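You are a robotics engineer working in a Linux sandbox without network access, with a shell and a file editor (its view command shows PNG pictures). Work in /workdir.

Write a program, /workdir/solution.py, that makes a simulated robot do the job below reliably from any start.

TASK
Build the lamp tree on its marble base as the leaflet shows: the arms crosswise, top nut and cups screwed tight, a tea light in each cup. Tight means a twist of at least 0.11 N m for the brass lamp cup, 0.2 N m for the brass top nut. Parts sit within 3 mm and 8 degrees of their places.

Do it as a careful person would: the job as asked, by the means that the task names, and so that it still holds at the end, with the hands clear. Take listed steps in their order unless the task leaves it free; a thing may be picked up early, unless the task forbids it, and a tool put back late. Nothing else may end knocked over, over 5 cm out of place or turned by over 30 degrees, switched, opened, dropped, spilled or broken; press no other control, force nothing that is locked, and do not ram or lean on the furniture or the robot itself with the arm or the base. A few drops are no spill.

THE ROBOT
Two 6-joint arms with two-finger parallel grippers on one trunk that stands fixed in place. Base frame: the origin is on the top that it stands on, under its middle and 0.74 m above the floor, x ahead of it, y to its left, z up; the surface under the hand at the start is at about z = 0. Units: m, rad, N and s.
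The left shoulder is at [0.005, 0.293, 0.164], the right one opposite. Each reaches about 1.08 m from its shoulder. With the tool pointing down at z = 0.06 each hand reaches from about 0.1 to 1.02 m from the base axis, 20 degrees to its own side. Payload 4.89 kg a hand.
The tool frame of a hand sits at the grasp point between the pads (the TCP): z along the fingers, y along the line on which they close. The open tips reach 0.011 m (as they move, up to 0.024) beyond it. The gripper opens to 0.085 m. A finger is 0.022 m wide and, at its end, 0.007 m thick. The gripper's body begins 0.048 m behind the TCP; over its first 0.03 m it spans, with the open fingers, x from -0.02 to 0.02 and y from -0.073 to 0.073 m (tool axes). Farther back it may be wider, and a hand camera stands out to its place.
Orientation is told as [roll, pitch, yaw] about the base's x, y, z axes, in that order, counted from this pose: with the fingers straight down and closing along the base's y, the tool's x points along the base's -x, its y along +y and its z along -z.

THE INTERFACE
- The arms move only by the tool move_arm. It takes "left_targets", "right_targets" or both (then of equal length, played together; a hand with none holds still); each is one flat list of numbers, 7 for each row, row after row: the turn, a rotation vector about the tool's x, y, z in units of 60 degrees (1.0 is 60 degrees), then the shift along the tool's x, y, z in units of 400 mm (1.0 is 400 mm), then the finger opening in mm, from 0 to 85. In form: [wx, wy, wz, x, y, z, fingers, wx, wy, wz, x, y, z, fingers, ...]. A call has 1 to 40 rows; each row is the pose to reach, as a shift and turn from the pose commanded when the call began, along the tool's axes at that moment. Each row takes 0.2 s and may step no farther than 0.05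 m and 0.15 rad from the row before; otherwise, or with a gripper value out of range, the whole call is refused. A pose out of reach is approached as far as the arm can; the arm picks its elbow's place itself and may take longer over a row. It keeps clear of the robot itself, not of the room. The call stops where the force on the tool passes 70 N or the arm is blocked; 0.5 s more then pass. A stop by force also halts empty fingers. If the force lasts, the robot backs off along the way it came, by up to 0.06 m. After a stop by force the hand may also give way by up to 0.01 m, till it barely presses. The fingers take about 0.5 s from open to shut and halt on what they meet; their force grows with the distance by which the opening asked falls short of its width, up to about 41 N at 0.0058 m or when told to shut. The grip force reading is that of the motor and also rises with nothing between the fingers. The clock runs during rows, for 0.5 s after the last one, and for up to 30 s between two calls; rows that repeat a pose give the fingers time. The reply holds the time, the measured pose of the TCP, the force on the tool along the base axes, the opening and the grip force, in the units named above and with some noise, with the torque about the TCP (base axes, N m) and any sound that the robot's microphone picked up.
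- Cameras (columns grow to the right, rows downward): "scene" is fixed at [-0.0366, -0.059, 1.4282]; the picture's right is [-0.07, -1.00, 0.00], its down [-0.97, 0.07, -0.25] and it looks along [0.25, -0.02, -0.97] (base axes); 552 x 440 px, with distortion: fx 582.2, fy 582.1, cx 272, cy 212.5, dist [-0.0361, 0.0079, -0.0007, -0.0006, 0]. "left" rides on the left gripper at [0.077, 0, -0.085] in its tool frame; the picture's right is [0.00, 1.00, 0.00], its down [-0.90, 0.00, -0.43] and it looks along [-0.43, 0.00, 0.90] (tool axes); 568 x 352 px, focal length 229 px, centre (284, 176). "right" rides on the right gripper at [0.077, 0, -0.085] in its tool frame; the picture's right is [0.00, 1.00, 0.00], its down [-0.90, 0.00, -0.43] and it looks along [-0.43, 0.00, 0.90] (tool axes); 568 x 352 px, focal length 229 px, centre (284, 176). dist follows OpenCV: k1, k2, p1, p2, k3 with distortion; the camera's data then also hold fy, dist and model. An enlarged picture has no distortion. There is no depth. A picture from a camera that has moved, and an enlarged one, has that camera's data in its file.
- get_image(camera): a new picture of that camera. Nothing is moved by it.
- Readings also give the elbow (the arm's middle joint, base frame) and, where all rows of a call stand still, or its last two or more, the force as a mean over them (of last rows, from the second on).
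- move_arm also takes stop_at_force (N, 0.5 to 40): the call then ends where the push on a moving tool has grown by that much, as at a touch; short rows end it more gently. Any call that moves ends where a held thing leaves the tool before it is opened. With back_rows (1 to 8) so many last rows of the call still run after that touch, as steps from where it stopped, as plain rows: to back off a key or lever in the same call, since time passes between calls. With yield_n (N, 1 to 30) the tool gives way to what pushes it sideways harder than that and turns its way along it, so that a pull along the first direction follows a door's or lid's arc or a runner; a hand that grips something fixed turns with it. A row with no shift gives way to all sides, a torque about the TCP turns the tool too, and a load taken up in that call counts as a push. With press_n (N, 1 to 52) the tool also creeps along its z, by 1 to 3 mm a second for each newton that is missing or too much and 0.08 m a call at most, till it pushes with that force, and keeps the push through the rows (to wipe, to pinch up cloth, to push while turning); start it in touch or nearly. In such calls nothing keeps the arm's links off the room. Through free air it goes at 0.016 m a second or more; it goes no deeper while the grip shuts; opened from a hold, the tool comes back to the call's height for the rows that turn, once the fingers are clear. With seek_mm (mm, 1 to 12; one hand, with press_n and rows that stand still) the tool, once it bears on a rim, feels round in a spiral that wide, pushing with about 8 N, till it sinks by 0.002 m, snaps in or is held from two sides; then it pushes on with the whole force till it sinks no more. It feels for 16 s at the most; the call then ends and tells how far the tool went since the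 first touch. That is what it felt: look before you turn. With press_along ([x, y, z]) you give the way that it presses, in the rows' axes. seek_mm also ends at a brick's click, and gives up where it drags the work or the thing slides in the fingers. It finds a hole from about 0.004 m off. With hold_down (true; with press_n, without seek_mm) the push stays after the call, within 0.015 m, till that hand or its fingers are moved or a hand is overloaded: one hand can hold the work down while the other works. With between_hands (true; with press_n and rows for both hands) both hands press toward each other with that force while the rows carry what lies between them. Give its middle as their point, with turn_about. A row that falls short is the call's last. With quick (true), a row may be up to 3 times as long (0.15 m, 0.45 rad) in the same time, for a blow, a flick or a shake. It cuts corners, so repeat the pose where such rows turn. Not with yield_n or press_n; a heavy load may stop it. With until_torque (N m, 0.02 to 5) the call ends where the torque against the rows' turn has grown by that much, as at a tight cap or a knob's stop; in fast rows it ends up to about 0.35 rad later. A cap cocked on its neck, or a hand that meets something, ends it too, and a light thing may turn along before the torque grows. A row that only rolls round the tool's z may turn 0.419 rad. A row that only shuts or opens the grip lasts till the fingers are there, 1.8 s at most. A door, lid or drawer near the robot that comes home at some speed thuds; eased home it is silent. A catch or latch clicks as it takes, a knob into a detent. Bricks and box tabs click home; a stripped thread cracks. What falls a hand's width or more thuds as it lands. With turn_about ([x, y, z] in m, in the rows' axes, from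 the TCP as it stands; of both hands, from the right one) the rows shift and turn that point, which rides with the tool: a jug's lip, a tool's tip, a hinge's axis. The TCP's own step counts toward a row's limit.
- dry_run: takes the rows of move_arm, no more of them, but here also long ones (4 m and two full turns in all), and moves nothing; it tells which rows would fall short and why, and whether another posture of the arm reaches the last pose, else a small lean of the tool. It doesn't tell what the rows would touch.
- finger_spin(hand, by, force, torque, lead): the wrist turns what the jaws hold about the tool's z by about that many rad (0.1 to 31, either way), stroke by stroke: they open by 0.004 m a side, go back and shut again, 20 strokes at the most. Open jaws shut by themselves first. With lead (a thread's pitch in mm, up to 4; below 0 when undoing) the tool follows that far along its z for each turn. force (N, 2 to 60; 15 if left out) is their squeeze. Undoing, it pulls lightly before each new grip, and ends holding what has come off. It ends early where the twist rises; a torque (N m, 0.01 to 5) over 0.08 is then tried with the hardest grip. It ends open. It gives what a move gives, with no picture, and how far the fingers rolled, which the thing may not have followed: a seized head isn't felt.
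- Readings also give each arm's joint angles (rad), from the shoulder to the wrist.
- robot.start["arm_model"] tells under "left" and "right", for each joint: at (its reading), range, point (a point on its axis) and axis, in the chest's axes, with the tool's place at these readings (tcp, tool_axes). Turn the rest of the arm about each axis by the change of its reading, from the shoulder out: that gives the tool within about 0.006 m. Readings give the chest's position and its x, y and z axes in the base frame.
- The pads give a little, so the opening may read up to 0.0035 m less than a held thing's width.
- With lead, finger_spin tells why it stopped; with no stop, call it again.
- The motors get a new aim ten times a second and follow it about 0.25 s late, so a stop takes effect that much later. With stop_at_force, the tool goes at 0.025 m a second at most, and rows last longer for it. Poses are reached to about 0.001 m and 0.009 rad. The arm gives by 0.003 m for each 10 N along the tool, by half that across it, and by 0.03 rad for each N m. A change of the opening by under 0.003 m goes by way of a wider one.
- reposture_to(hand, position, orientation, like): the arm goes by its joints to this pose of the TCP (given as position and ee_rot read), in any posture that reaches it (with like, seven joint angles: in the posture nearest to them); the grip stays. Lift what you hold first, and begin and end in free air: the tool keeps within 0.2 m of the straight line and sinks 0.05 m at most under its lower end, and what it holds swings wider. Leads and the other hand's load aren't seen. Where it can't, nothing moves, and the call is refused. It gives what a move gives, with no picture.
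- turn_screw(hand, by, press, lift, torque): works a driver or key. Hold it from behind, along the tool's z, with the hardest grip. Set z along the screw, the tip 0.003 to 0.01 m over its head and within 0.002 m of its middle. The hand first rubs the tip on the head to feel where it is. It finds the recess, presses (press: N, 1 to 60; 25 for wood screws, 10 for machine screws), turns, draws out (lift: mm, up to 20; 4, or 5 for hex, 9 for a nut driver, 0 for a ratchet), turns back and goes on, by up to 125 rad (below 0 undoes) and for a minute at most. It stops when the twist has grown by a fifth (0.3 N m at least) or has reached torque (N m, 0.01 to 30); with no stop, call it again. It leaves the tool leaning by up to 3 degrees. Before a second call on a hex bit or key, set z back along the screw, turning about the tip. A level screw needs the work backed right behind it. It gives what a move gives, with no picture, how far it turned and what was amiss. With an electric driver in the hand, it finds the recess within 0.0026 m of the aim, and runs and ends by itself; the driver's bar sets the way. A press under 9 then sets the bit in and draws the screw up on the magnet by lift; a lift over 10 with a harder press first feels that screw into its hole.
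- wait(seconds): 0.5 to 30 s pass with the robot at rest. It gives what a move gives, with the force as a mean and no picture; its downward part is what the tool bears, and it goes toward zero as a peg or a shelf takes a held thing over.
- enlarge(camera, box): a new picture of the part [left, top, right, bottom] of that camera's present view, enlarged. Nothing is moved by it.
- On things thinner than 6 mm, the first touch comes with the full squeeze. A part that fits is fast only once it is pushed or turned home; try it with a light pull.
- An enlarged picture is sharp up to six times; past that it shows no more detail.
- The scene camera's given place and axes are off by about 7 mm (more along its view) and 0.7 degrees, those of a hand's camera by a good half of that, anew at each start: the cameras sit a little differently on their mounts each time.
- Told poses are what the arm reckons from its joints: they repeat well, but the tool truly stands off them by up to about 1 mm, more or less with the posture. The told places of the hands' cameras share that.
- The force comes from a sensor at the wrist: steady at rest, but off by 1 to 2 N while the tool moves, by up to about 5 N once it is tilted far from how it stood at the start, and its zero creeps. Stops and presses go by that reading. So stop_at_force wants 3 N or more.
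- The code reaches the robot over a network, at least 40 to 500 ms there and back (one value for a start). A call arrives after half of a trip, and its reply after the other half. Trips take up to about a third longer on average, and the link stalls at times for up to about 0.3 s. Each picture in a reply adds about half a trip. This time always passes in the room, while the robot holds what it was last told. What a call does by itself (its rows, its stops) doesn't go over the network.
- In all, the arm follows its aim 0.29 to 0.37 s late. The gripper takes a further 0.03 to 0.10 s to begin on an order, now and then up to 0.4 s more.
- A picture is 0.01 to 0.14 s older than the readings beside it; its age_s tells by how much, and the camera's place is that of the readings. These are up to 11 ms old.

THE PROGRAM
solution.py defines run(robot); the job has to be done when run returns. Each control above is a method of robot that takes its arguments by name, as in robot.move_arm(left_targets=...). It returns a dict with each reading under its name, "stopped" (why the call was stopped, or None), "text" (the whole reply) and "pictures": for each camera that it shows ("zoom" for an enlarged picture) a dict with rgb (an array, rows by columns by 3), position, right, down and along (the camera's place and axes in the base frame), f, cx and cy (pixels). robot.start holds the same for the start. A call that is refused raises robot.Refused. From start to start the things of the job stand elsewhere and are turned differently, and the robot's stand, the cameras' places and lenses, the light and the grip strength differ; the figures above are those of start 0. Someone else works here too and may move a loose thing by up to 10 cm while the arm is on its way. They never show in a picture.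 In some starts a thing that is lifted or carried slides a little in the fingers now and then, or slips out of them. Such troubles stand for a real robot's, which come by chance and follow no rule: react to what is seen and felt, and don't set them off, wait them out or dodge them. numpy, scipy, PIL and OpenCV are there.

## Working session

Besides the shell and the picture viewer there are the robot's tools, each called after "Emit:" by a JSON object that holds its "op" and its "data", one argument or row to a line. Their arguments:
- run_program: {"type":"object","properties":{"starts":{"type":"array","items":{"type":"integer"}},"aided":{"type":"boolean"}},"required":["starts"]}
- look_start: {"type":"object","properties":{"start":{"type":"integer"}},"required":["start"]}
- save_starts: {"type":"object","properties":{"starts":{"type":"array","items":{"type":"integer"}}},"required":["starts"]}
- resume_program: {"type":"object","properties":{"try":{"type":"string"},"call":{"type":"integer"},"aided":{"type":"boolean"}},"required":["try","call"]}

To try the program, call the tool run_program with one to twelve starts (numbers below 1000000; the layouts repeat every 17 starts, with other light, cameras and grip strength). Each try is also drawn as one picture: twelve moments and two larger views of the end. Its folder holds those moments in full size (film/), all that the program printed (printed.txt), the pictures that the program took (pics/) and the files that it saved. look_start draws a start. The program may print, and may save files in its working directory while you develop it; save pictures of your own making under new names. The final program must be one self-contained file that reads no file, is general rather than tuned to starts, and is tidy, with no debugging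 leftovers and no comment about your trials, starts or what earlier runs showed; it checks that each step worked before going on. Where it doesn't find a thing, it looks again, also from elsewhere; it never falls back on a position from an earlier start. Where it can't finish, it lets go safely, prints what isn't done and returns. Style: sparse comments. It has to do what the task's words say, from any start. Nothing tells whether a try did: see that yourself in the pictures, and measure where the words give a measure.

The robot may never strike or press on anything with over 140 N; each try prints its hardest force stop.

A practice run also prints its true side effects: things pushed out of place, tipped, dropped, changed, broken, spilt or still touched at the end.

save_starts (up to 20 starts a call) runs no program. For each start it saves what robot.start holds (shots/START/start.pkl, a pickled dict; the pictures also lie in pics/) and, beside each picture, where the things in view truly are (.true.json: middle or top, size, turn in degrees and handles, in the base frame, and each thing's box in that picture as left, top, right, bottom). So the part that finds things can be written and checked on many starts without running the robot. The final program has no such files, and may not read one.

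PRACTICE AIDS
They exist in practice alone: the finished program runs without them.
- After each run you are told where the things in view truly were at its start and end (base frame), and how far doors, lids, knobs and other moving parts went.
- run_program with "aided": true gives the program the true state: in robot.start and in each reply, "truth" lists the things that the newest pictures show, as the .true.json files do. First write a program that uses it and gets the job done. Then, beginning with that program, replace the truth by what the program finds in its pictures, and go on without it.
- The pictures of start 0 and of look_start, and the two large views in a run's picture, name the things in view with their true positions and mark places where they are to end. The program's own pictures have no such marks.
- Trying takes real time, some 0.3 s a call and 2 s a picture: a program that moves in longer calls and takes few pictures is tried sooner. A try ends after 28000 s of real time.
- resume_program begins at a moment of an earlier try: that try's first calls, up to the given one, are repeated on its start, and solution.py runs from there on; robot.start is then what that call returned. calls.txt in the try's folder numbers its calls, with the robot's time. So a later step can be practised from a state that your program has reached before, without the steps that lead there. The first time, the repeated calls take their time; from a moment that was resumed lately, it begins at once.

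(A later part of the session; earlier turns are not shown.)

Emit:
{"op": "run_program", "data": {
  "starts": [81,82,83,84,85,86,87,88,89,90,91,92]
}}

```text
start 81: the program ran to its end; ended at 1776 s after 1210 calls; force stops 0; side effects: none; picture: runs/047_start81/film.png
truly, at the start (base frame, m): marble lamp base middle [0.269, 0.032, 0.084], turned -116.0 degrees; red bead middle [0.316, 0.165, 0.02], turned 3.0 degrees; long lamp arm middle [0.472, 0.158, 0.012], turned -100.0 degrees; tea light middle [0.422, -0.122, 0.009], turned 45.0 degrees; tea light middle [0.282, -0.363, 0.009], turned 129.0 degrees; green bead middle [0.318, 0.242, 0.028], turned -18.0 degrees; short lamp arm middle [0.391, 0.329, 0.012], turned 166.0 degrees; tea light middle [0.495, -0.113, 0.009], turned -175.0 degrees; brass lamp cup middle [0.192, -0.155, 0.012], turned -129.0 degrees; brass lamp cup middle [0.467, -0.008, 0.012], turned -176.0 degrees; brass lamp cup middle [0.446, -0.199, 0.012], turned -3.0 degrees; brass lamp cup middle [0.573, -0.296, 0.012], turned -127.0 degrees; brass top nut middle [0.554, 0.248, 0.023], turned 91.0 degrees; lamp tree leaflet middle [0.635, 0.0, 0.133], turned -90.0 degrees
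truly, at the end (base frame, m): marble lamp base middle [0.25, 0.044, 0.084], turned -102.0 degrees; red bead middle [0.251, 0.044, 0.052], turned 16.0 degrees; long lamp arm middle [0.25, 0.043, 0.083], turned -104.0 degrees; tea light middle [0.228, -0.054, 0.109], turned 45.0 degrees; tea light middle [0.317, 0.029, 0.178], turned 129.0 degrees; green bead middle [0.25, 0.043, 0.114], turned -6.0 degrees; short lamp arm middle [0.25, 0.043, 0.153], turned 168.0 degrees; tea light middle [0.184, 0.058, 0.178], turned -128.0 degrees; tea light middle [0.274, 0.14, 0.109], turned -175.0 degrees; brass lamp cup middle [0.184, 0.058, 0.168], turned 0.0 degrees; brass lamp cup middle [0.227, -0.054, 0.099], turned 34.0 degrees; brass lamp cup middle [0.274, 0.141, 0.099], turned 172.0 degrees; brass lamp cup middle [0.317, 0.029, 0.168], turned 178.0 degrees; brass top nut middle [0.25, 0.044, 0.18], turned 168.0 degrees
the cup is tight but not down on its seat; trying again
The lamp tree is finished.
clock 1776.1

start 82: the program ran to its end; ended at 2021 s after 1179 calls; force stops 0; side effects: none; picture: runs/047_start82/film.png
truly, at the start (base frame, m): marble lamp base middle [0.322, -0.063, 0.084], turned 30.0 degrees; red bead middle [0.166, 0.022, 0.02], turned 10.0 degrees; long lamp arm middle [0.454, 0.208, 0.012], turned -88.0 degrees; tea light middle [0.393, -0.266, 0.009], turned -167.0 degrees; tea light middle [0.469, -0.365, 0.009], turned 174.0 degrees; green bead middle [0.176, 0.324, 0.028], turned -59.0 degrees; short lamp arm middle [0.36, 0.174, 0.012], turned -97.0 degrees; tea light middle [0.156, -0.19, 0.009], turned -61.0 degrees; tea light middle [0.471, -0.034, 0.009], turned -2.0 degrees; brass lamp cup middle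 [0.267, 0.069, 0.012], turned -83.0 degrees; brass lamp cup middle [0.19, -0.118, 0.012], turned 11.0 degrees; brass lamp cup middle [0.463, -0.21, 0.012], turned 30.0 degrees; brass lamp cup middle [0.242, -0.424, 0.012], turned -55.0 degrees; brass top nut middle [0.181, 0.193, 0.023], turned -3.0 degrees; lamp tree leaflet middle [0.63, -0.043, 0.133], turned -90.0 degrees
truly, at the end (base frame, m): marble lamp base middle [0.322, -0.063, 0.084], turned 22.0 degrees; red bead middle [0.322, -0.063, 0.052], turned 0.0 degrees; long lamp arm middle [0.322, -0.063, 0.083], turned -162.0 degrees; tea light middle [0.227, -0.094, 0.109], turned -167.0 degrees; tea light middle [0.417, -0.032, 0.109], turned 174.0 degrees; green bead middle [0.322, -0.063, 0.114], turned -71.0 degrees; short lamp arm middle [0.322, -0.063, 0.153], turned -73.0 degrees; tea light middle [0.342, -0.127, 0.178], turned -107.0 degrees; tea light middle [0.302, 0.002, 0.178], turned -16.0 degrees; brass lamp cup middle [0.227, -0.094, 0.099], turned 20.0 degrees; brass lamp cup middle [0.417, -0.032, 0.099], turned 92.0 degrees; brass lamp cup middle [0.342, -0.128, 0.168], turned 7.0 degrees; brass lamp cup middle [0.302, 0.002, 0.168], turned 35.0 degrees; brass top nut middle [0.322, -0.063, 0.18], turned -30.0 degrees
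truly, parts that move: painted swivel lid turns from 0 (shut) to 135 (open) degrees: 130 at the start, 130 to 130 on the way, 130 at the end
The lamp tree is finished.
clock 2020.4

start 83: the program ran to its end; ended at 1535 s after 1091 calls; force stops 0; side effects: none; picture: runs/047_start83/film.png
truly, at the start (base frame, m): marble lamp base middle [0.264, 0.091, 0.084], turned -70.0 degrees; red bead middle [0.117, 0.196, 0.02], turned -72.0 degrees; long lamp arm middle [0.442, 0.318, 0.012], turned 92.0 degrees; tea light middle [0.563, -0.347, 0.009], turned 78.0 degrees; tea light middle [0.487, -0.187, 0.009], turned 75.0 degrees; green bead middle [0.322, 0.381, 0.028], turned 106.0 degrees; short lamp arm middle [0.322, 0.305, 0.012], turned 167.0 degrees; tea light middle [0.26, -0.1, 0.009], turned 156.0 degrees; tea light middle [0.354, -0.147, 0.009], turned 155.0 degrees; brass lamp cup middle [0.327, -0.295, 0.012], turned 50.0 degrees; brass lamp cup middle [0.2, -0.321, 0.012], turned 129.0 degrees; brass lamp cup middle [0.348, -0.042, 0.012], turned -71.0 degrees; brass lamp cup middle [0.377, -0.218, 0.012], turned -107.0 degrees; brass top nut middle [0.387, 0.218, 0.023], turned 178.0 degrees; lamp tree leaflet middle [0.635, 0.0, 0.133], turned -90.0 degrees
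truly, at the end (base frame, m): marble lamp base middle [0.264, 0.09, 0.084], turned -71.0 degrees; red bead middle [0.264, 0.09, 0.052], turned -75.0 degrees; long lamp arm middle [0.264, 0.09, 0.083], turned 106.0 degrees; tea light middle [0.198, 0.073, 0.178], turned 40.0 degrees; tea light middle [0.236, 0.187, 0.109], turned 164.0 degrees; green bead middle [0.264, 0.091, 0.114], turned 101.0 degrees; short lamp arm middle [0.264, 0.09, 0.153], turned -165.0 degrees; tea light middle [0.33, 0.107, 0.178], turned 155.0 degrees; tea light middle [0.292, -0.006, 0.109], turned 155.0 degrees; brass lamp cup middle [0.291, -0.006, 0.099], turned 123.0 degrees; brass lamp cup middle [0.198, 0.073, 0.168], turned 92.0 degrees; brass lamp cup middle [0.237, 0.186, 0.099], turned -132.0 degrees; brass lamp cup middle [0.33, 0.108, 0.168], turned -62.0 degrees; brass top nut middle [0.264, 0.09, 0.18], turned 126.0 degrees
The lamp tree is finished.
clock 1535.4

start 84: the program ran to its end; ended at 1967 s after 1207 calls; force stops 0; side effects: none; picture: runs/047_start84/film.png
truly, at the start (base frame, m): marble lamp base middle [0.408, -0.034, 0.084], turned 38.0 degrees; red bead middle [0.334, 0.314, 0.02], turned -119.0 degrees; long lamp arm middle [0.472, 0.314, 0.012], turned 53.0 degrees; tea light middle [0.326, -0.304, 0.009], turned -48.0 degrees; tea light middle [0.448, -0.375, 0.009], turned 32.0 degrees; green bead middle [0.213, 0.303, 0.028], turned 26.0 degrees; short lamp arm middle [0.192, 0.029, 0.012], turned -169.0 degrees; tea light middle [0.123, -0.248, 0.009], turned -91.0 degrees; tea light middle [0.276, -0.066, 0.009], turned -29.0 degrees; brass lamp cup middle [0.537, -0.268, 0.012], turned 80.0 degrees; brass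 lamp cup middle [0.287, -0.225, 0.012], turned -15.0 degrees; brass lamp cup middle [0.409, -0.255, 0.012], turned 28.0 degrees; brass lamp cup middle [0.257, -0.366, 0.012], turned 0.0 degrees; brass top nut middle [0.5, 0.12, 0.023], turned -39.0 degrees; lamp tree leaflet middle [0.633, -0.014, 0.133], turned -90.0 degrees
truly, at the end (base frame, m): marble lamp base middle [0.409, -0.034, 0.084], turned 37.0 degrees; red bead middle [0.409, -0.034, 0.052], turned -92.0 degrees; long lamp arm middle [0.409, -0.034, 0.083], turned 33.0 degrees; tea light middle [0.326, -0.089, 0.109], turned -48.0 degrees; tea light middle [0.492, 0.021, 0.109], turned 17.0 degrees; green bead middle [0.409, -0.033, 0.114], turned 21.0 degrees; short lamp arm middle [0.409, -0.034, 0.153], turned 123.0 degrees; tea light middle [0.372, 0.023, 0.178], turned -113.0 degrees; tea light middle [0.446, -0.09, 0.178], turned -50.0 degrees; brass lamp cup middle [0.446, -0.09, 0.168], turned 139.0 degrees; brass lamp cup middle [0.492, 0.022, 0.099], turned -16.0 degrees; brass lamp cup middle [0.325, -0.089, 0.099], turned 53.0 degrees; brass lamp cup middle [0.371, 0.023, 0.168], turned 91.0 degrees; brass top nut middle [0.409, -0.034, 0.18], turned -84.0 degrees
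truly, parts that move: painted swivel lid turns from 0 (shut) to 135 (open) degrees: 130 at the start, 130 to 130 on the way, 130 at the end
The lamp tree is finished.
clock 1966.7

start 85: the program ran to its end; ended at 1784 s after 1231 calls; force stops 0; side effects: none; picture: runs/047_start85/film.png
truly, at the start (base frame, m): marble lamp base middle [0.24, 0.041, 0.084], turned 9.0 degrees; red bead middle [0.454, -0.113, 0.02], turned -78.0 degrees; long lamp arm middle [0.466, 0.266, 0.012], turned -96.0 degrees; tea light middle [0.325, -0.443, 0.009], turned -79.0 degrees; tea light middle [0.291, -0.11, 0.009], turned -174.0 degrees; green bead middle [0.407, 0.076, 0.028], turned 136.0 degrees; short lamp arm middle [0.33, 0.223, 0.012], turned 8.0 degrees; tea light middle [0.531, -0.338, 0.009], turned 42.0 degrees; tea light middle [0.413, -0.194, 0.009], turned 24.0 degrees; brass lamp cup middle [0.408, -0.399, 0.012], turned 79.0 degrees; brass lamp cup middle [0.273, -0.201, 0.012], turned 55.0 degrees; brass lamp cup middle [0.297, -0.286, 0.012], turned 93.0 degrees; brass lamp cup middle [0.404, -0.026, 0.012], turned 145.0 degrees; brass top nut middle [0.493, 0.067, 0.023], turned -28.0 degrees; lamp tree leaflet middle [0.635, 0.0, 0.133], turned -90.0 degrees
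truly, at the end (base frame, m): marble lamp base middle [0.241, 0.039, 0.084], turned 6.0 degrees; red bead middle [0.24, 0.04, 0.052], turned -82.0 degrees; long lamp arm middle [0.241, 0.039, 0.083], turned -87.0 degrees; tea light middle [0.174, 0.038, 0.178], turned -87.0 degrees; tea light middle [0.236, 0.139, 0.109], turned 161.0 degrees; green bead middle [0.24, 0.04, 0.114], turned 122.0 degrees; short lamp arm middle [0.241, 0.039, 0.153], turned 2.0 degrees; tea light middle [0.309, 0.042, 0.178], turned 41.0 degrees; tea light middle [0.244, -0.06, 0.109], turned 26.0 degrees; brass lamp cup middle [0.173, 0.037, 0.168], turned 6.0 degrees; brass lamp cup middle [0.309, 0.042, 0.168], turned 70.0 degrees; brass lamp cup middle [0.236, 0.139, 0.099], turned 80.0 degrees; brass lamp cup middle [0.245, -0.06, 0.099], turned -4.0 degrees; brass top nut middle [0.241, 0.039, 0.18], turned -168.0 degrees
The lamp tree is finished.
clock 1783.9

start 86: the program ran to its end; ended at 2575 s after 1312 calls; force stops 0; side effects: none; picture: runs/047_start86/film.png
truly, at the start (base frame, m): marble lamp base middle [0.301, -0.02, 0.084], turned -96.0 degrees; red bead middle [0.139, 0.029, 0.02], turned -112.0 degrees; long lamp arm middle [0.453, 0.25, 0.012], turned -76.0 degrees; tea light middle [0.232, -0.402, 0.009], turned 67.0 degrees; tea light middle [0.445, -0.087, 0.009], turned -162.0 degrees; green bead middle [0.351, 0.141, 0.028], turned -21.0 degrees; short lamp arm middle [0.266, 0.233, 0.012], turned -110.0 degrees; tea light middle [0.457, -0.187, 0.009], turned 4.0 degrees; tea light middle [0.254, -0.309, 0.009], turned 85.0 degrees; brass lamp cup middle [0.337, -0.152, 0.012], turned -27.0 degrees; brass lamp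 cup middle [0.35, -0.228, 0.012], turned 75.0 degrees; brass lamp cup middle [0.099, -0.145, 0.012], turned -132.0 degrees; brass lamp cup middle [0.18, -0.188, 0.012], turned -25.0 degrees; brass top nut middle [0.228, 0.092, 0.023], turned 157.0 degrees; lamp tree leaflet middle [0.626, -0.002, 0.133], turned -89.0 degrees
truly, at the end (base frame, m): marble lamp base middle [0.3, -0.02, 0.084], turned -96.0 degrees; red bead middle [0.3, -0.021, 0.052], turned -115.0 degrees; long lamp arm middle [0.3, -0.02, 0.083], turned -100.0 degrees; tea light middle [0.233, -0.008, 0.178], turned 66.0 degrees; tea light middle [0.282, -0.119, 0.109], turned -161.0 degrees; green bead middle [0.3, -0.02, 0.114], turned -26.0 degrees; short lamp arm middle [0.3, -0.02, 0.153], turned 169.0 degrees; tea light middle [0.317, 0.078, 0.109], turned 18.0 degrees; tea light middle [0.366, -0.033, 0.178], turned 84.0 degrees; brass lamp cup middle [0.318, 0.078, 0.099], turned -18.0 degrees; brass lamp cup middle [0.283, -0.119, 0.099], turned 169.0 degrees; brass lamp cup middle [0.233, -0.008, 0.168], turned 176.0 degrees; brass lamp cup middle [0.367, -0.033, 0.168], turned 2.0 degrees; brass top nut middle [0.3, -0.02, 0.18], turned 124.0 degrees
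the cup slipped out of the fingers; trying again
The lamp tree is finished.
clock 2574.9

start 87: the program ran to its end; ended at 1962 s after 1249 calls; force stops 0; side effects: none; picture: runs/047_start87/film.png
truly, at the start (base frame, m): marble lamp base middle [0.325, 0.099, 0.084], turned 84.0 degrees; red bead middle [0.226, 0.249, 0.02], turned -152.0 degrees; long lamp arm middle [0.484, 0.169, 0.012], turned 80.0 degrees; tea light middle [0.411, -0.132, 0.009], turned 49.0 degrees; green bead middle [0.161, 0.115, 0.028], turned 15.0 degrees; short lamp arm middle [0.406, 0.379, 0.012], turned 6.0 degrees; tea light middle [0.463, -0.353, 0.009], turned 35.0 degrees; tea light middle [0.355, -0.012, 0.009], turned -17.0 degrees; brass lamp cup middle [0.251, -0.287, 0.012], turned -111.0 degrees; brass lamp cup middle [0.263, -0.033, 0.012], turned 146.0 degrees; brass lamp cup middle [0.314, -0.146, 0.012], turned 90.0 degrees; brass lamp cup middle [0.42, -0.215, 0.012], turned -95.0 degrees; brass top nut middle [0.306, 0.223, 0.023], turned 140.0 degrees; lamp tree leaflet middle [0.634, 0.001, 0.133], turned -90.0 degrees; painted pine box middle [0.423, 0.5, 0.013], turned -88.0 degrees; red pot middle [0.323, 0.455, 0.009], turned -90.0 degrees
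truly, at the end (base frame, m): marble lamp base middle [0.325, 0.1, 0.084], turned 82.0 degrees; red bead middle [0.325, 0.099, 0.052], turned -156.0 degrees; long lamp arm middle [0.325, 0.1, 0.083], turned 78.0 degrees; tea light middle [0.303, 0.002, 0.109], turned 50.0 degrees; tea light middle [0.391, 0.085, 0.178], turned -154.0 degrees; green bead middle [0.325, 0.099, 0.114], turned 9.0 degrees; short lamp arm middle [0.325, 0.1, 0.153], turned -12.0 degrees; tea light middle [0.346, 0.197, 0.109], turned 57.0 degrees; tea light middle [0.258, 0.114, 0.178], turned -10.0 degrees; brass lamp cup middle [0.391, 0.085, 0.168], turned -126.0 degrees; brass lamp cup middle [0.258, 0.114, 0.168], turned -101.0 degrees; brass lamp cup middle [0.345, 0.197, 0.099], turned 22.0 degrees; brass lamp cup middle [0.304, 0.002, 0.099], turned -29.0 degrees; brass top nut middle [0.325, 0.1, 0.18], turned 83.0 degrees
The lamp tree is finished.
clock 1961.5

start 88: the program ran to its end; ended at 1579 s after 1096 calls; force stops 0; side effects: none; picture: runs/047_start88/film.png
truly, at the start (base frame, m): marble lamp base middle [0.37, -0.012, 0.084], turned -85.0 degrees; red bead middle [0.244, 0.389, 0.02], turned 87.0 degrees; long lamp arm middle [0.449, 0.276, 0.012], turned -83.0 degrees; tea light middle [0.21, -0.029, 0.009], turned -54.0 degrees; tea light middle [0.449, -0.219, 0.009], turned -62.0 degrees; green bead middle [0.139, 0.147, 0.028], turned 142.0 degrees; short lamp arm middle [0.323, 0.312, 0.012], turned -109.0 degrees; tea light middle [0.434, -0.128, 0.009], turned -2.0 degrees; tea light middle [0.087, -0.266, 0.009], turned -129.0 degrees; brass lamp cup middle [0.241, -0.169, 0.012], turned -104.0 degrees; brass lamp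 cup middle [0.337, -0.14, 0.012], turned 40.0 degrees; brass lamp cup middle [0.302, -0.337, 0.012], turned 154.0 degrees; brass lamp cup middle [0.487, 0.004, 0.012], turned 17.0 degrees; brass top nut middle [0.312, 0.107, 0.023], turned 44.0 degrees; lamp tree leaflet middle [0.635, 0.0, 0.133], turned -90.0 degrees; painted pine box middle [0.423, 0.5, 0.013], turned -88.0 degrees
truly, at the end (base frame, m): marble lamp base middle [0.37, -0.012, 0.084], turned -84.0 degrees; red bead middle [0.37, -0.013, 0.052], turned 86.0 degrees; long lamp arm middle [0.37, -0.012, 0.083], turned 2.0 degrees; tea light middle [0.368, 0.056, 0.178], turned -113.0 degrees; tea light middle [0.27, -0.016, 0.109], turned -62.0 degrees; green bead middle [0.37, -0.012, 0.114], turned 139.0 degrees; short lamp arm middle [0.37, -0.012, 0.153], turned -88.0 degrees; tea light middle [0.372, -0.08, 0.178], turned -2.0 degrees; tea light middle [0.471, -0.009, 0.109], turned -158.0 degrees; brass lamp cup middle [0.47, -0.009, 0.099], turned 158.0 degrees; brass lamp cup middle [0.372, -0.08, 0.168], turned -66.0 degrees; brass lamp cup middle [0.27, -0.016, 0.099], turned 168.0 degrees; brass lamp cup middle [0.368, 0.056, 0.168], turned -73.0 degrees; brass top nut middle [0.37, -0.012, 0.18], turned -73.0 degrees
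The lamp tree is finished.
clock 1578.5

start 89: the program ran to its end; ended at 2429 s after 1503 calls; force stops 0; side effects: none; picture: runs/047_start89/film.png
truly, at the start (base frame, m): marble lamp base middle [0.183, -0.039, 0.084], turned 167.0 degrees; red bead middle [0.392, 0.095, 0.02], turned 93.0 degrees; long lamp arm middle [0.479, 0.16, 0.012], turned -87.0 degrees; tea light middle [0.316, -0.261, 0.009], turned -171.0 degrees; tea light middle [0.137, -0.247, 0.009], turned -142.0 degrees; green bead middle [0.244, 0.153, 0.028], turned -100.0 degrees; short lamp arm middle [0.363, 0.243, 0.012], turned -98.0 degrees; tea light middle [0.303, -0.096, 0.009], turned 42.0 degrees; tea light middle [0.415, -0.28, 0.009], turned 95.0 degrees; brass lamp cup middle [0.4, -0.06, 0.012], turned 95.0 degrees; brass lamp cup middle [0.597, -0.292, 0.012], turned 68.0 degrees; brass lamp cup middle [0.321, 0.025, 0.012], turned 86.0 degrees; brass lamp cup middle [0.348, -0.366, 0.012], turned 141.0 degrees; brass top nut middle [0.121, 0.16, 0.023], turned 27.0 degrees; lamp tree leaflet middle [0.635, 0.0, 0.133], turned -90.0 degrees
truly, at the end (base frame, m): marble lamp base middle [0.181, -0.041, 0.084], turned 168.0 degrees; red bead middle [0.181, -0.04, 0.052], turned 91.0 degrees; long lamp arm middle [0.181, -0.041, 0.083], turned -106.0 degrees; tea light middle [0.154, -0.137, 0.109], turned 108.0 degrees; tea light middle [0.116, -0.021, 0.178], turned -143.0 degrees; green bead middle [0.181, -0.041, 0.114], turned -103.0 degrees; short lamp arm middle [0.181, -0.041, 0.153], turned -16.0 degrees; tea light middle [0.208, 0.055, 0.109], turned 42.0 degrees; tea light middle [0.246, -0.059, 0.178], turned 148.0 degrees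; brass lamp cup middle [0.208, 0.056, 0.099], turned 133.0 degrees; brass lamp cup middle [0.246, -0.06, 0.168], turned 56.0 degrees; brass lamp cup middle [0.154, -0.137, 0.099], turned 47.0 degrees; brass lamp cup middle [0.116, -0.022, 0.168], turned 126.0 degrees; brass top nut middle [0.181, -0.041, 0.18], turned 115.0 degrees
the tea light slipped out of the fingers; trying again
The lamp tree is finished.
clock 2428.9

start 90: the program ran to its end; ended at 1913 s after 1251 calls; force stops 0; side effects: none; picture: runs/047_start90/film.png
truly, at the start (base frame, m): marble lamp base middle [0.278, 0.026, 0.084], turned 91.0 degrees; red bead middle [0.146, 0.096, 0.02], turned 6.0 degrees; long lamp arm middle [0.447, 0.188, 0.012], turned 98.0 degrees; green bead middle [0.397, -0.072, 0.028], turned 120.0 degrees; short lamp arm middle [0.36, 0.243, 0.012], turned 87.0 degrees; tea light middle [0.449, -0.288, 0.009], turned 37.0 degrees; tea light middle [0.228, -0.125, 0.009], turned 81.0 degrees; brass lamp cup middle [0.368, -0.286, 0.012], turned 166.0 degrees; brass lamp cup middle [0.595, -0.338, 0.012], turned -69.0 degrees; brass lamp cup middle [0.351, -0.149, 0.012], turned 129.0 degrees; brass lamp cup middle [0.254, -0.209, 0.012], turned -81.0 degrees; brass top nut middle [0.294, 0.297, 0.023], turned -116.0 degrees; lamp tree leaflet middle [0.632, -0.001, 0.133], turned -89.0 degrees
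truly, at the end (base frame, m): marble lamp base middle [0.278, 0.026, 0.084], turned 91.0 degrees; red bead middle [0.278, 0.025, 0.052], turned 4.0 degrees; long lamp arm middle [0.278, 0.026, 0.083], turned 88.0 degrees; tea light middle [0.21, 0.029, 0.178], turned 7.0 degrees; tea light middle [0.345, 0.023, 0.178], turned -101.0 degrees; green bead middle [0.278, 0.026, 0.114], turned 116.0 degrees; short lamp arm middle [0.278, 0.026, 0.153], turned -3.0 degrees; tea light middle [0.273, -0.074, 0.109], turned 41.0 degrees; tea light middle [0.282, 0.125, 0.109], turned 104.0 degrees; brass lamp cup middle [0.273, -0.074, 0.099], turned -142.0 degrees; brass lamp cup middle [0.21, 0.029, 0.168], turned -114.0 degrees; brass lamp cup middle [0.282, 0.126, 0.099], turned -97.0 degrees; brass lamp cup middle [0.346, 0.022, 0.168], turned -56.0 degrees; brass top nut middle [0.278, 0.026, 0.18], turned -20.0 degrees
the fingers missed the long arm; trying again
the tea light slipped out of the fingers; trying again
The lamp tree is finished.
clock 1913.4

start 91: the program ran to its end; ended at 1854 s after 1151 calls; force stops 0; side effects: none; picture: runs/047_start91/film.png
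truly, at the start (base frame, m): marble lamp base middle [0.347, 0.046, 0.084], turned 76.0 degrees; red bead middle [0.331, -0.115, 0.02], turned -108.0 degrees; long lamp arm middle [0.418, 0.307, 0.012], turned 92.0 degrees; tea light middle [0.337, -0.359, 0.009], turned -117.0 degrees; tea light middle [0.215, -0.102, 0.009], turned -43.0 degrees; green bead middle [0.193, 0.254, 0.028], turned 68.0 degrees; short lamp arm middle [0.329, 0.237, 0.012], turned 67.0 degrees; tea light middle [0.357, -0.216, 0.009], turned 125.0 degrees; brass lamp cup middle [0.222, -0.182, 0.012], turned 165.0 degrees; brass lamp cup middle [0.221, -0.349, 0.012], turned 61.0 degrees; brass lamp cup middle [0.201, 0.106, 0.012], turned -143.0 degrees; brass lamp cup middle [0.276, -0.258, 0.012], turned 147.0 degrees; brass top nut middle [0.222, 0.168, 0.023], turned 90.0 degrees; lamp tree leaflet middle [0.585, 0.0, 0.133], turned -90.0 degrees
truly, at the end (base frame, m): marble lamp base middle [0.346, 0.046, 0.084], turned 76.0 degrees; red bead middle [0.346, 0.045, 0.052], turned -110.0 degrees; long lamp arm middle [0.346, 0.046, 0.083], turned 72.0 degrees; tea light middle [0.41, 0.025, 0.178], turned -117.0 degrees; tea light middle [0.376, 0.14, 0.109], turned -27.0 degrees; green bead middle [0.346, 0.046, 0.114], turned 64.0 degrees; short lamp arm middle [0.346, 0.046, 0.153], turned -18.0 degrees; tea light middle [0.281, 0.067, 0.178], turned 172.0 degrees; tea light middle [0.315, -0.05, 0.109], turned 125.0 degrees; brass lamp cup middle [0.411, 0.024, 0.168], turned -93.0 degrees; brass lamp cup middle [0.281, 0.067, 0.168], turned -1.0 degrees; brass lamp cup middle [0.376, 0.141, 0.099], turned 133.0 degrees; brass lamp cup middle [0.316, -0.05, 0.099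], turned -155.0 degrees; brass top nut middle [0.346, 0.046, 0.18], turned 37.0 degrees
the cup slipped out of the fingers; trying again
The lamp tree is finished.
clock 1854.2

start 92: the program ran to its end; ended at 2227 s after 1256 calls; force stops 0; side effects: none; picture: runs/047_start92/film.png
truly, at the start (base frame, m): marble lamp base middle [0.256, -0.063, 0.084], turned 79.0 degrees; red bead middle [0.184, 0.127, 0.02], turned 4.0 degrees; long lamp arm middle [0.289, 0.311, 0.012], turned 10.0 degrees; tea light middle [0.271, -0.205, 0.009], turned -126.0 degrees; green bead middle [0.282, 0.132, 0.028], turned -100.0 degrees; short lamp arm middle [0.357, 0.143, 0.012], turned 93.0 degrees; tea light middle [0.396, -0.13, 0.009], turned -53.0 degrees; tea light middle [0.332, -0.282, 0.009], turned 81.0 degrees; brass lamp cup middle [0.479, -0.052, 0.012], turned -150.0 degrees; brass lamp cup middle [0.226, -0.307, 0.012], turned 44.0 degrees; brass lamp cup middle [0.373, -0.044, 0.012], turned -2.0 degrees; brass lamp cup middle [0.366, -0.47, 0.012], turned -24.0 degrees; brass top nut middle [0.487, 0.22, 0.023], turned 63.0 degrees; lamp tree leaflet middle [0.635, -0.05, 0.133], turned -90.0 degrees
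truly, at the end (base frame, m): marble lamp base middle [0.255, -0.063, 0.084], turned 79.0 degrees; red bead middle [0.254, -0.063, 0.052], turned 24.0 degrees; long lamp arm middle [0.255, -0.063, 0.083], turned 76.0 degrees; tea light middle [0.32, -0.081, 0.178], turned 136.0 degrees; tea light middle [0.189, -0.045, 0.178], turned -127.0 degrees; green bead middle [0.255, -0.063, 0.114], turned -102.0 degrees; short lamp arm middle [0.255, -0.063, 0.153], turned 165.0 degrees; tea light middle [0.229, -0.16, 0.109], turned -65.0 degrees; tea light middle [0.281, 0.034, 0.109], turned 81.0 degrees; brass lamp cup middle [0.23, -0.16, 0.099], turned -129.0 degrees; brass lamp cup middle [0.28, 0.034, 0.099], turned -62.0 degrees; brass lamp cup middle [0.32, -0.081, 0.168], turned -3.0 degrees; brass lamp cup middle [0.189, -0.045, 0.168], turned 39.0 degrees; brass top nut middle [0.255, -0.063, 0.18], turned -56.0 degrees
the fingers missed the cup; trying again
The lamp tree is finished.
clock 2227.1
```

```bash
cd /workdir && cp -r src /tmp/src_047 && ls runs | tail -15 && wc -l src/*.py && cat dev/mk.sh
```

```text
046_start6
046_start8
046_start80
047_start81
047_start82
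047_start83
047_start84
047_start85
047_start86
047_start87
047_start88
047_start89
047_start90
047_start91
047_start92
    64 src/a_head.py
    96 src/b_body.py
   183 src/c_parts.py
   130 src/d_plan.py
   272 src/e_sight.py
   121 src/f_find.py
   184 src/g_rig.py
    91 src/h_table.py
   149 src/i_scene.py
   147 src/j_hold.py
   166 src/k_move.py
   200 src/l_handle.py
   335 src/m_build.py
    14 src/z_run.py
  2152 total
#!/bin/bash
cat /workdir/src/[a-z]_*.py "$@" > /workdir/solution.py
```

```bash
cd /workdir && ls runs/047_start81 && cat runs/047_start81/printed.txt | head -60 && wc runs/047_start81/trace.txt
```

```text
calls.txt
film
film.png
log.pkl
pics
printed.txt
solution.py
trace.txt
the cup is tight but not down on its seat; trying again
The lamp tree is finished.
clock 1776.1
  686 11420 63016 runs/047_start81/trace.txt
```

```bash
cd /workdir && cat src/m_build.py src/z_run.py
```

```text
# ---------------------------------------------------------------- the job

LOOSE, SNUG = 0.09, 0.12  # N m


class Builder(Handler):
    def __init__(self, robot):
        super().__init__(robot)
        self.done = []

    def around(self, seat, tree=None):
        """What the hand has to keep clear of at a seat: all but the part and the one it rests on."""
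        beneath = seat.place - 0.004 * UP
        return [part for part in (tree or self.scene.tree) + self.scene.loose
                if part is not seat.part and (part.kind == "base" or gap_to_prisms(beneath, np.array(part.prisms())) > 0)]

    def seat_approach(self, hand, seat, tree=None):
        """The best yaw for fitting a part; for a thread also how far the hand can swing round it."""
        hold, parts = FITTING_HOLD[seat.kind], self.around(seat, tree)
        rooms = self.room_above(hand, hold, seat.place, seat.yaws, RELEASE_PLAY, parts, seat.clear)
        for steps in (18, 15, 12, 10, 8, 6, 4, 2) if seat.kind in THREAD else (0,):
            swing = 2 * steps * (ALL_YAWS[1] - ALL_YAWS[0])
            approach = self.best_yaw(hand, seat.yaws, ndimage.minimum_filter1d(rooms, 2 * steps + 1, mode="wrap"), swing)
            if approach.room > 0.007:
                break
        return approach

    def fitters(self, seat):
        """The hands that get at the seat, with their approaches."""
        self.find_tree()
        approaches = {hand: self.seat_approach(hand, seat) for hand in self.hands}
        approaches = {hand: approach for hand, approach in approaches.items() if approach.room > TIGHT}
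        if not approaches:
            raise Trouble(f"no hand can reach the place of the {seat.kind}")
        return approaches

    def fetch(self, seat):
        """Picks up a part for the seat with a hand that can fit it there; returns that hand."""
        scene, hold = self.scene, FITTING_HOLD[seat.kind]

        def best_choice(rise):
            choices = []
            for (hand, at_seat), part in product(fitters.items(), scene.lying(seat.kind)):
                room = self.pick_approach(hand, part, hold, [rise]).room
                merit = room + at_seat.room + 0.001 * at_seat.swing - 0.003 * np.linalg.norm(hand.pose[:3] - part.place)
                if room > TIGHT:
                    choices.append((merit, hand, part))
            return max(choices, key=lambda choice: choice[0])[1:] if choices else None

        for _ in range(8):
            if not self.search(lambda: scene.lying(seat.kind), scene.last_seen.get(seat.kind)):
                raise Trouble(f"no {seat.kind} was found")
            fitters = self.fitters(seat)
            choice = best_choice(CRUISE)
            if choice is None and self.bring_nearer(scene.lying(seat.kind), list(fitters)):
                continue
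            choice = choice or best_choice(HOVER)
            if choice is None:
                for part in scene.lying(seat.kind):
                    scene.forget(part)
                raise Trouble(f"no hand can get at the {seat.kind}")
            if self.pick(*choice, hold):
                return choice[0]
        raise Trouble(f"the {seat.kind} could not be picked up")

    def top_view(self, hand, yaw, tilt):
        """A pose over the tree from which the camera sees the marble slab."""
        base = self.scene.tree[0]
        offsets = sorted(product((0, 0.05, -0.05, 0.1, -0.1, 0.15, -0.15), repeat=2), key=np.linalg.norm)
        steps = np.linspace(-SLAB_HALF, SLAB_HALF, 5)
        outline = [[x, y, SLAB_TOP] for x, y in product(steps, repeat=2) if max(abs(x), abs(y)) > 0.05]
        for lean, swing in product((tilt, -0.3), (0, 0.5, -0.5, 1, -1, 1.7, -1.7, 2.5, -2.5)):
            poses = np.array([[*base.place[:2] + offset, CRUISE + 0.01, yaw + swing, lean] for offset in offsets])
            pose = self.viewpoint(hand, poses, base.at(outline), self.scene.tree[1:])
            if pose is not None:
                return pose
        raise Trouble("the marble base can't be seen")

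    def side_views(self, hand, seat, yaw):
        """Up to two poses beside the one for fitting, from which the camera sees the guide's top past the load."""
        offsets = sorted(product((0.02, 0.04, 0, -0.02, -0.04, 0.06), (0.04, 0.025, 0.055, 0.07, 0), (0.03, 0.06, 0.1)),
                         key=lambda offset: abs(offset[1] - 0.04) + offset[2] + 0.4 * abs(offset[0] - 0.02))
        points = seat.ring(0.024 if seat.guide.kind == "cup" else 0.012)
        covers, views = [part for part in self.scene.tree if part is not seat.guide], []
        for swing, side in product((0, 0.4, -0.4, 0.9, -0.9), (MIRROR, 1)):
            places = seat.entry + (side * np.array(offsets)) @ about_z(yaw + swing).T
            poses = np.array([FITTING_HOLD[seat.kind].pose(place, yaw + swing) for place in places])
            pose = self.viewpoint(hand, poses, points, covers)
            if pose is not None and all(np.linalg.norm(hand.view(pose).eye - hand.view(view).eye) > 0.035 for view in views):
                views.append(pose)
            if len(views) == 2:
                break
        return views

    def come_over_tree(self, hand, seat):
        """Sees from above where the tree stands now; returns the approach, or None if this hand can't get to the seat."""
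        scene = self.scene
        for _ in range(5):
            approach, expected = self.fitters(seat).get(hand), seat.place
            if approach is None:
                return None
            self.travel(hand, self.top_view(hand, approach.yaw, FITTING_HOLD[seat.kind].tilt))
            picture = scene.look(hand)
            if not scene.tree_lost and np.linalg.norm(seat.place - expected) < 0.005:
                fit_tree(scene.tree, picture, 0.007)
                return approach
        raise Trouble("the tree can't be made out")

    def aim(self, hand, seat):
        """Measures the seat's guide from two sides; returns the approach, or None if this hand can't get there."""
        scene, guide = self.scene, seat.guide
        for _ in range(3):
            approach, zooms = self.come_over_tree(hand, seat), []
            if approach is None:
                return None
            for pose in self.side_views(hand, seat, approach.yaw):
                self.travel(hand, pose)
                zooms.append(hand.picture(seat.ring(0.034)))
            if not zooms:
                return None
            level, covers = guide.place[2], [part for part in scene.tree if part is not guide]
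            doubt = [0.004, 0.004, 0.001 * (len(zooms) > 1), 0, 0, 0.03 if guide.kind in BAR_REACH else 0.003]
            support = fit([guide], zooms, doubt, covers, pivot=seat.entry)
            guide.place[2] = level
            if support > 0.45:
                return approach._replace(yaw=nearest_angle(seat.yaws, approach.yaw))
            scene.tree_lost = True
        raise Trouble(f"the place of the {seat.kind} was not found")

    def put(self, hand, seat):
        """Brings the load onto its seat and lets go of it; returns False if it has to be taken anew for that."""
        approach, load = self.aim(hand, seat), hand.load
        if approach is None:
            return False
        self.travel(hand, load.hold.pose(seat.entry + 0.028 * UP, approach.yaw))
        if not self.inspect(hand):
            return False
        place, frame = load.tool_for(seat.entry + 0.004 * UP, approach.yaw)
        way = place - np.outer(np.linspace(0, seat.depth + 0.004, 8), UP)
        space = self.space(hand, hand_balls(WIDTH[seat.kind] + RELEASE_PLAY), self.around(seat))
        if space.slack_at(way, np.tile(frame, (len(way), 1, 1))).min() < 0:
            return False
        seat.tried, depth = True, seat.depth - seat.standing_out
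        hand.descend(place, frame)
        if self.lower(hand, seat.height + seat.standing_out, depth) > min(0.005, 0.6 * depth):
            raise Trouble(f"the {seat.kind} jammed on its way down")
        if seat.kind in THREAD:
            hand.twist(approach.swing / 2, seat.place, THREAD[seat.kind].pitch, until_torque=SNUG)
        self.let_go(hand, load.hold, seat.clear)
        return True

    def seated(self, hand, seat):
        """The part as the camera shows it on its seat, or None."""
        part = seat.stand_in()
        part.place[2] += seat.standing_out / 2
        zoom = hand.picture(part.surroundings(0.012))
        play = 0.004 if seat.part else 0.002
        doubt = [play, play, 0.004 + seat.standing_out / 2, 0, 0, 0.05 * (seat.kind in BAR_REACH)]
        support = fit([part], [zoom], doubt, [other for other in self.scene.tree if other is not seat.part])
        return part if support > 0.5 and filling(zoom, part, zoom.hidden()) > 0.45 else None

    def look_at_seat(self, seat):
        """Looks from two heights whether the part is on its seat; returns a hand that then hovers there, and the part."""
        fitters = self.fitters(seat)
        hand = max(fitters, key=lambda hand: fitters[hand].swing - np.linalg.norm(hand.pose[:3] - seat.place))
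        hand.grip(WIDTH[seat.kind] + RELEASE_PLAY)
        approach = self.come_over_tree(hand, seat)
        if approach is None:
            raise Trouble(f"the place of the {seat.kind} is out of reach")
        pose = FITTING_HOLD[seat.kind].pose(seat.place + seat.clear * UP, approach.yaw)
        for view in (self.raised(hand, pose, pose[2] + 0.04), pose):
            self.travel(hand, view)
            part = self.seated(hand, seat)
            if part:
                break
        return hand, part

    def mount(self, seat, anew):
        """Gets a part onto its seat; returns the hand that then hovers there. With anew, a load is first set down."""
        for hand in self.hands:
            seat.tried &= not hand.load
            if hand.load and (anew or hand.load.hold is not FITTING_HOLD[seat.kind]):
                self.set_down(hand, self.hands)
        hand, part = next((hand for hand in self.hands if hand.load), None), None
        if hand is None and seat.tried:
            hand, part = self.look_at_seat(seat)
            seat.tried = part is not None
        for _ in range(4):
            if part:
                break
            if hand is None or not hand.load:
                self.rescue()
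                hand = self.fetch(seat)
            if not self.put(hand, seat):
                self.set_down(hand, list(self.fitters(seat)))
            elif (part := self.seated(hand, seat)) is None:
                break
        if part is None:
            raise Trouble(f"the {seat.kind} is not in its place")
        part.place[2] = seat.height
        seat.part = part
        self.scene.tree.append(part)
        return hand

    @staticmethod
    def tighten(hand, seat, end, felt):
        """Turns on in small steps with the hardest grip, adding each twist to felt.

        Returns the twist reached once that is ample or the fingers keep slipping round the part, else None.
        """
        thread, unloaded = THREAD[seat.kind], hand.torque()
        short, long = round(0.6 / thread.step), round(2 / thread.step)
        hand.grip(0.0)
        while hand.rolled + thread.step < end:
            if hand.twist(thread.step, seat.place):
                raise Trouble(f"the hand was stopped at the {seat.kind}")
            felt.append(hand.read("ft_torque")[2] - unloaded)
            if felt[-1] > thread.ample and hand.torque() - unloaded > thread.ample:
                return thread.ample
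            if len(felt) > short + long and np.median(felt[-long:]) > LOOSE:
                return np.percentile(felt[-long:], 92)
            if len(felt) > short and max(felt[-short:]) < LOOSE:
                felt.clear()
                break
        return None

    def fasten(self, hand, seat):
        """Turns the part down its thread, stroke by stroke, until it is tight."""
        thread, hold = THREAD[seat.kind], FITTING_HOLD[seat.kind]
        approach = self.seat_approach(hand, seat)
        yaw = approach.yaw + approach.swing / 2
        self.travel(hand, hold.pose(seat.place + seat.clear * UP, yaw))
        hand.descend(*hold.tool(seat.place, yaw))
        first, left = hand.rolled, 2 * np.pi * thread.length / thread.pitch

        def wind_back():
            hand.grip(hold.width + RELEASE_PLAY)
            hand.roll(first - hand.rolled)
            hand.align(*hold.tool(seat.place, yaw))

        snug, felt, twist = False, [], None
        while left > -25:
            if snug or felt:
                snug, twist = False, self.tighten(hand, seat, first + approach.swing, felt)
                if twist:
                    break
            else:
                hand.grip(hold.width - 0.0035)
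                if not hand.grips(hold) or hand.read("grasp_force") < 5:
                    raise Trouble(f"the {seat.kind} is not between the fingers")
                snug = hand.twist(approach.swing, seat.place, thread.pitch, until_torque=SNUG) or left < 0
            left -= max(hand.rolled - first, 0.2)
            wind_back()
        if not twist or twist < 0.8 * thread.needed:
            raise Trouble(f"the {seat.kind} does not get tight")
        # Where the grip is weak, brisk strokes that slip over the part's facets add twist.
        for _ in range(int(np.ceil(np.interp(twist / thread.needed, [0.9, 1.4], [18, 0]) / approach.swing))):
            wind_back()
            hand.grip(0.0)
            hand.roll(approach.swing, step=0.28)
        self.let_go(hand, hold, seat.clear)
        part = self.seated(hand, seat)
        if part is None or part.place[2] > seat.height + 0.003:
            raise Trouble(f"the {seat.kind} is tight but not down on its seat")

    def get_clear(self):
        """After a mishap: lifts the hands straight out of where they are."""
        self.scene.upset = True
        for hand in sorted(self.hands, key=lambda hand: hand.pose[2]):
            if hand.load and not hand.grips(hand.load.hold):
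                self.scene.last_seen[hand.load.kind] = hand.load.part(hand.tool).place * [1, 1, 0]
                hand.load = None
            if not hand.load and hand.asked < min(hand.width + 0.002, WIDE_OPEN):
                hand.grip(min(hand.width + RELEASE_PLAY, WIDE_OPEN))
            self.lift_out(hand)

    def persist(self, step, tries=7):
        """Does a step, going at it again after each mishap; the step is told how many there were."""
        for mishaps in range(tries):
            try:
                if mishaps:
                    self.get_clear()
                return step(mishaps)
            except Trouble as trouble:
                if mishaps == tries - 1:
                    raise
                print(f"{trouble}; trying again")

    def install(self, seat):
        def step(mishaps):
            if seat.part and not (found := self.look_at_seat(seat))[1]:
                self.scene.tree.remove(seat.part)
                seat.part, seat.tried = None, False
            hand = found[0] if seat.part else self.mount(seat, anew=mishaps % 2 == 0)
            if seat.kind in THREAD:
                self.fasten(hand, seat)

        self.persist(step)
        self.done.append(seat.kind)
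        return seat.part

    def best_quarter(self):
        """Which way the long arm should point so that the hands get at both arms and all four studs."""
        merits = []
        for quarter in (0, 1):
            tree, approaches = list(self.scene.tree), []
            for seat in planned_seats(tree[0], quarter)[1:9]:
                approaches.append([self.seat_approach(hand, seat, tree) for hand in self.hands])
                tree.append(seat.stand_in())
            rooms = [max(min(approach.room, 0.006) for approach in pair) for pair in approaches]
            swings = [max(approach.swing * (approach.room > TIGHT) for approach in pair) for pair in approaches[4:]]
            merits.append((min(rooms), min(swings), sum(swings)))
        return int(merits[1] > merits[0])

    def build(self):
        scene = self.scene
        self.persist(lambda mishaps: self.survey(), tries=3)
        for kind in POST_LEVELS:
            if kind == "long arm":
                scene.quarter = self.best_quarter()
            self.install(on_post(kind, scene.tree[0], scene.quarter))
        arms = [part for part in scene.tree if part.kind in BAR_REACH]
        cups = [self.install(on_stud(arm, side)) for arm, side in product(arms, (-1, 1))]
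        for cup in cups:
            self.install(in_cup(cup))

    def withdraw(self):
        """Sets down what is still held and takes both hands up to rest."""
        self.get_clear()
        for hand in sorted(self.hands, key=lambda hand: hand.load is None):
            if hand.load:
                self.set_down(hand)
            self.rest(hand)


def run(robot):
    builder = Builder(robot)
    try:
        builder.build()
        print("The lamp tree is finished.")
    except Trouble as trouble:
        lacking = [f"{count} x {kind}" for kind, count in (Counter(COUNT) - Counter(builder.done)).items()]
        print(f"Giving up: {trouble}. Not done: {', '.join(lacking)}.")
    try:
        builder.persist(lambda mishaps: builder.withdraw(), tries=3)
    except Trouble as trouble:
        print(f"The hands are not clear: {trouble}.")
```

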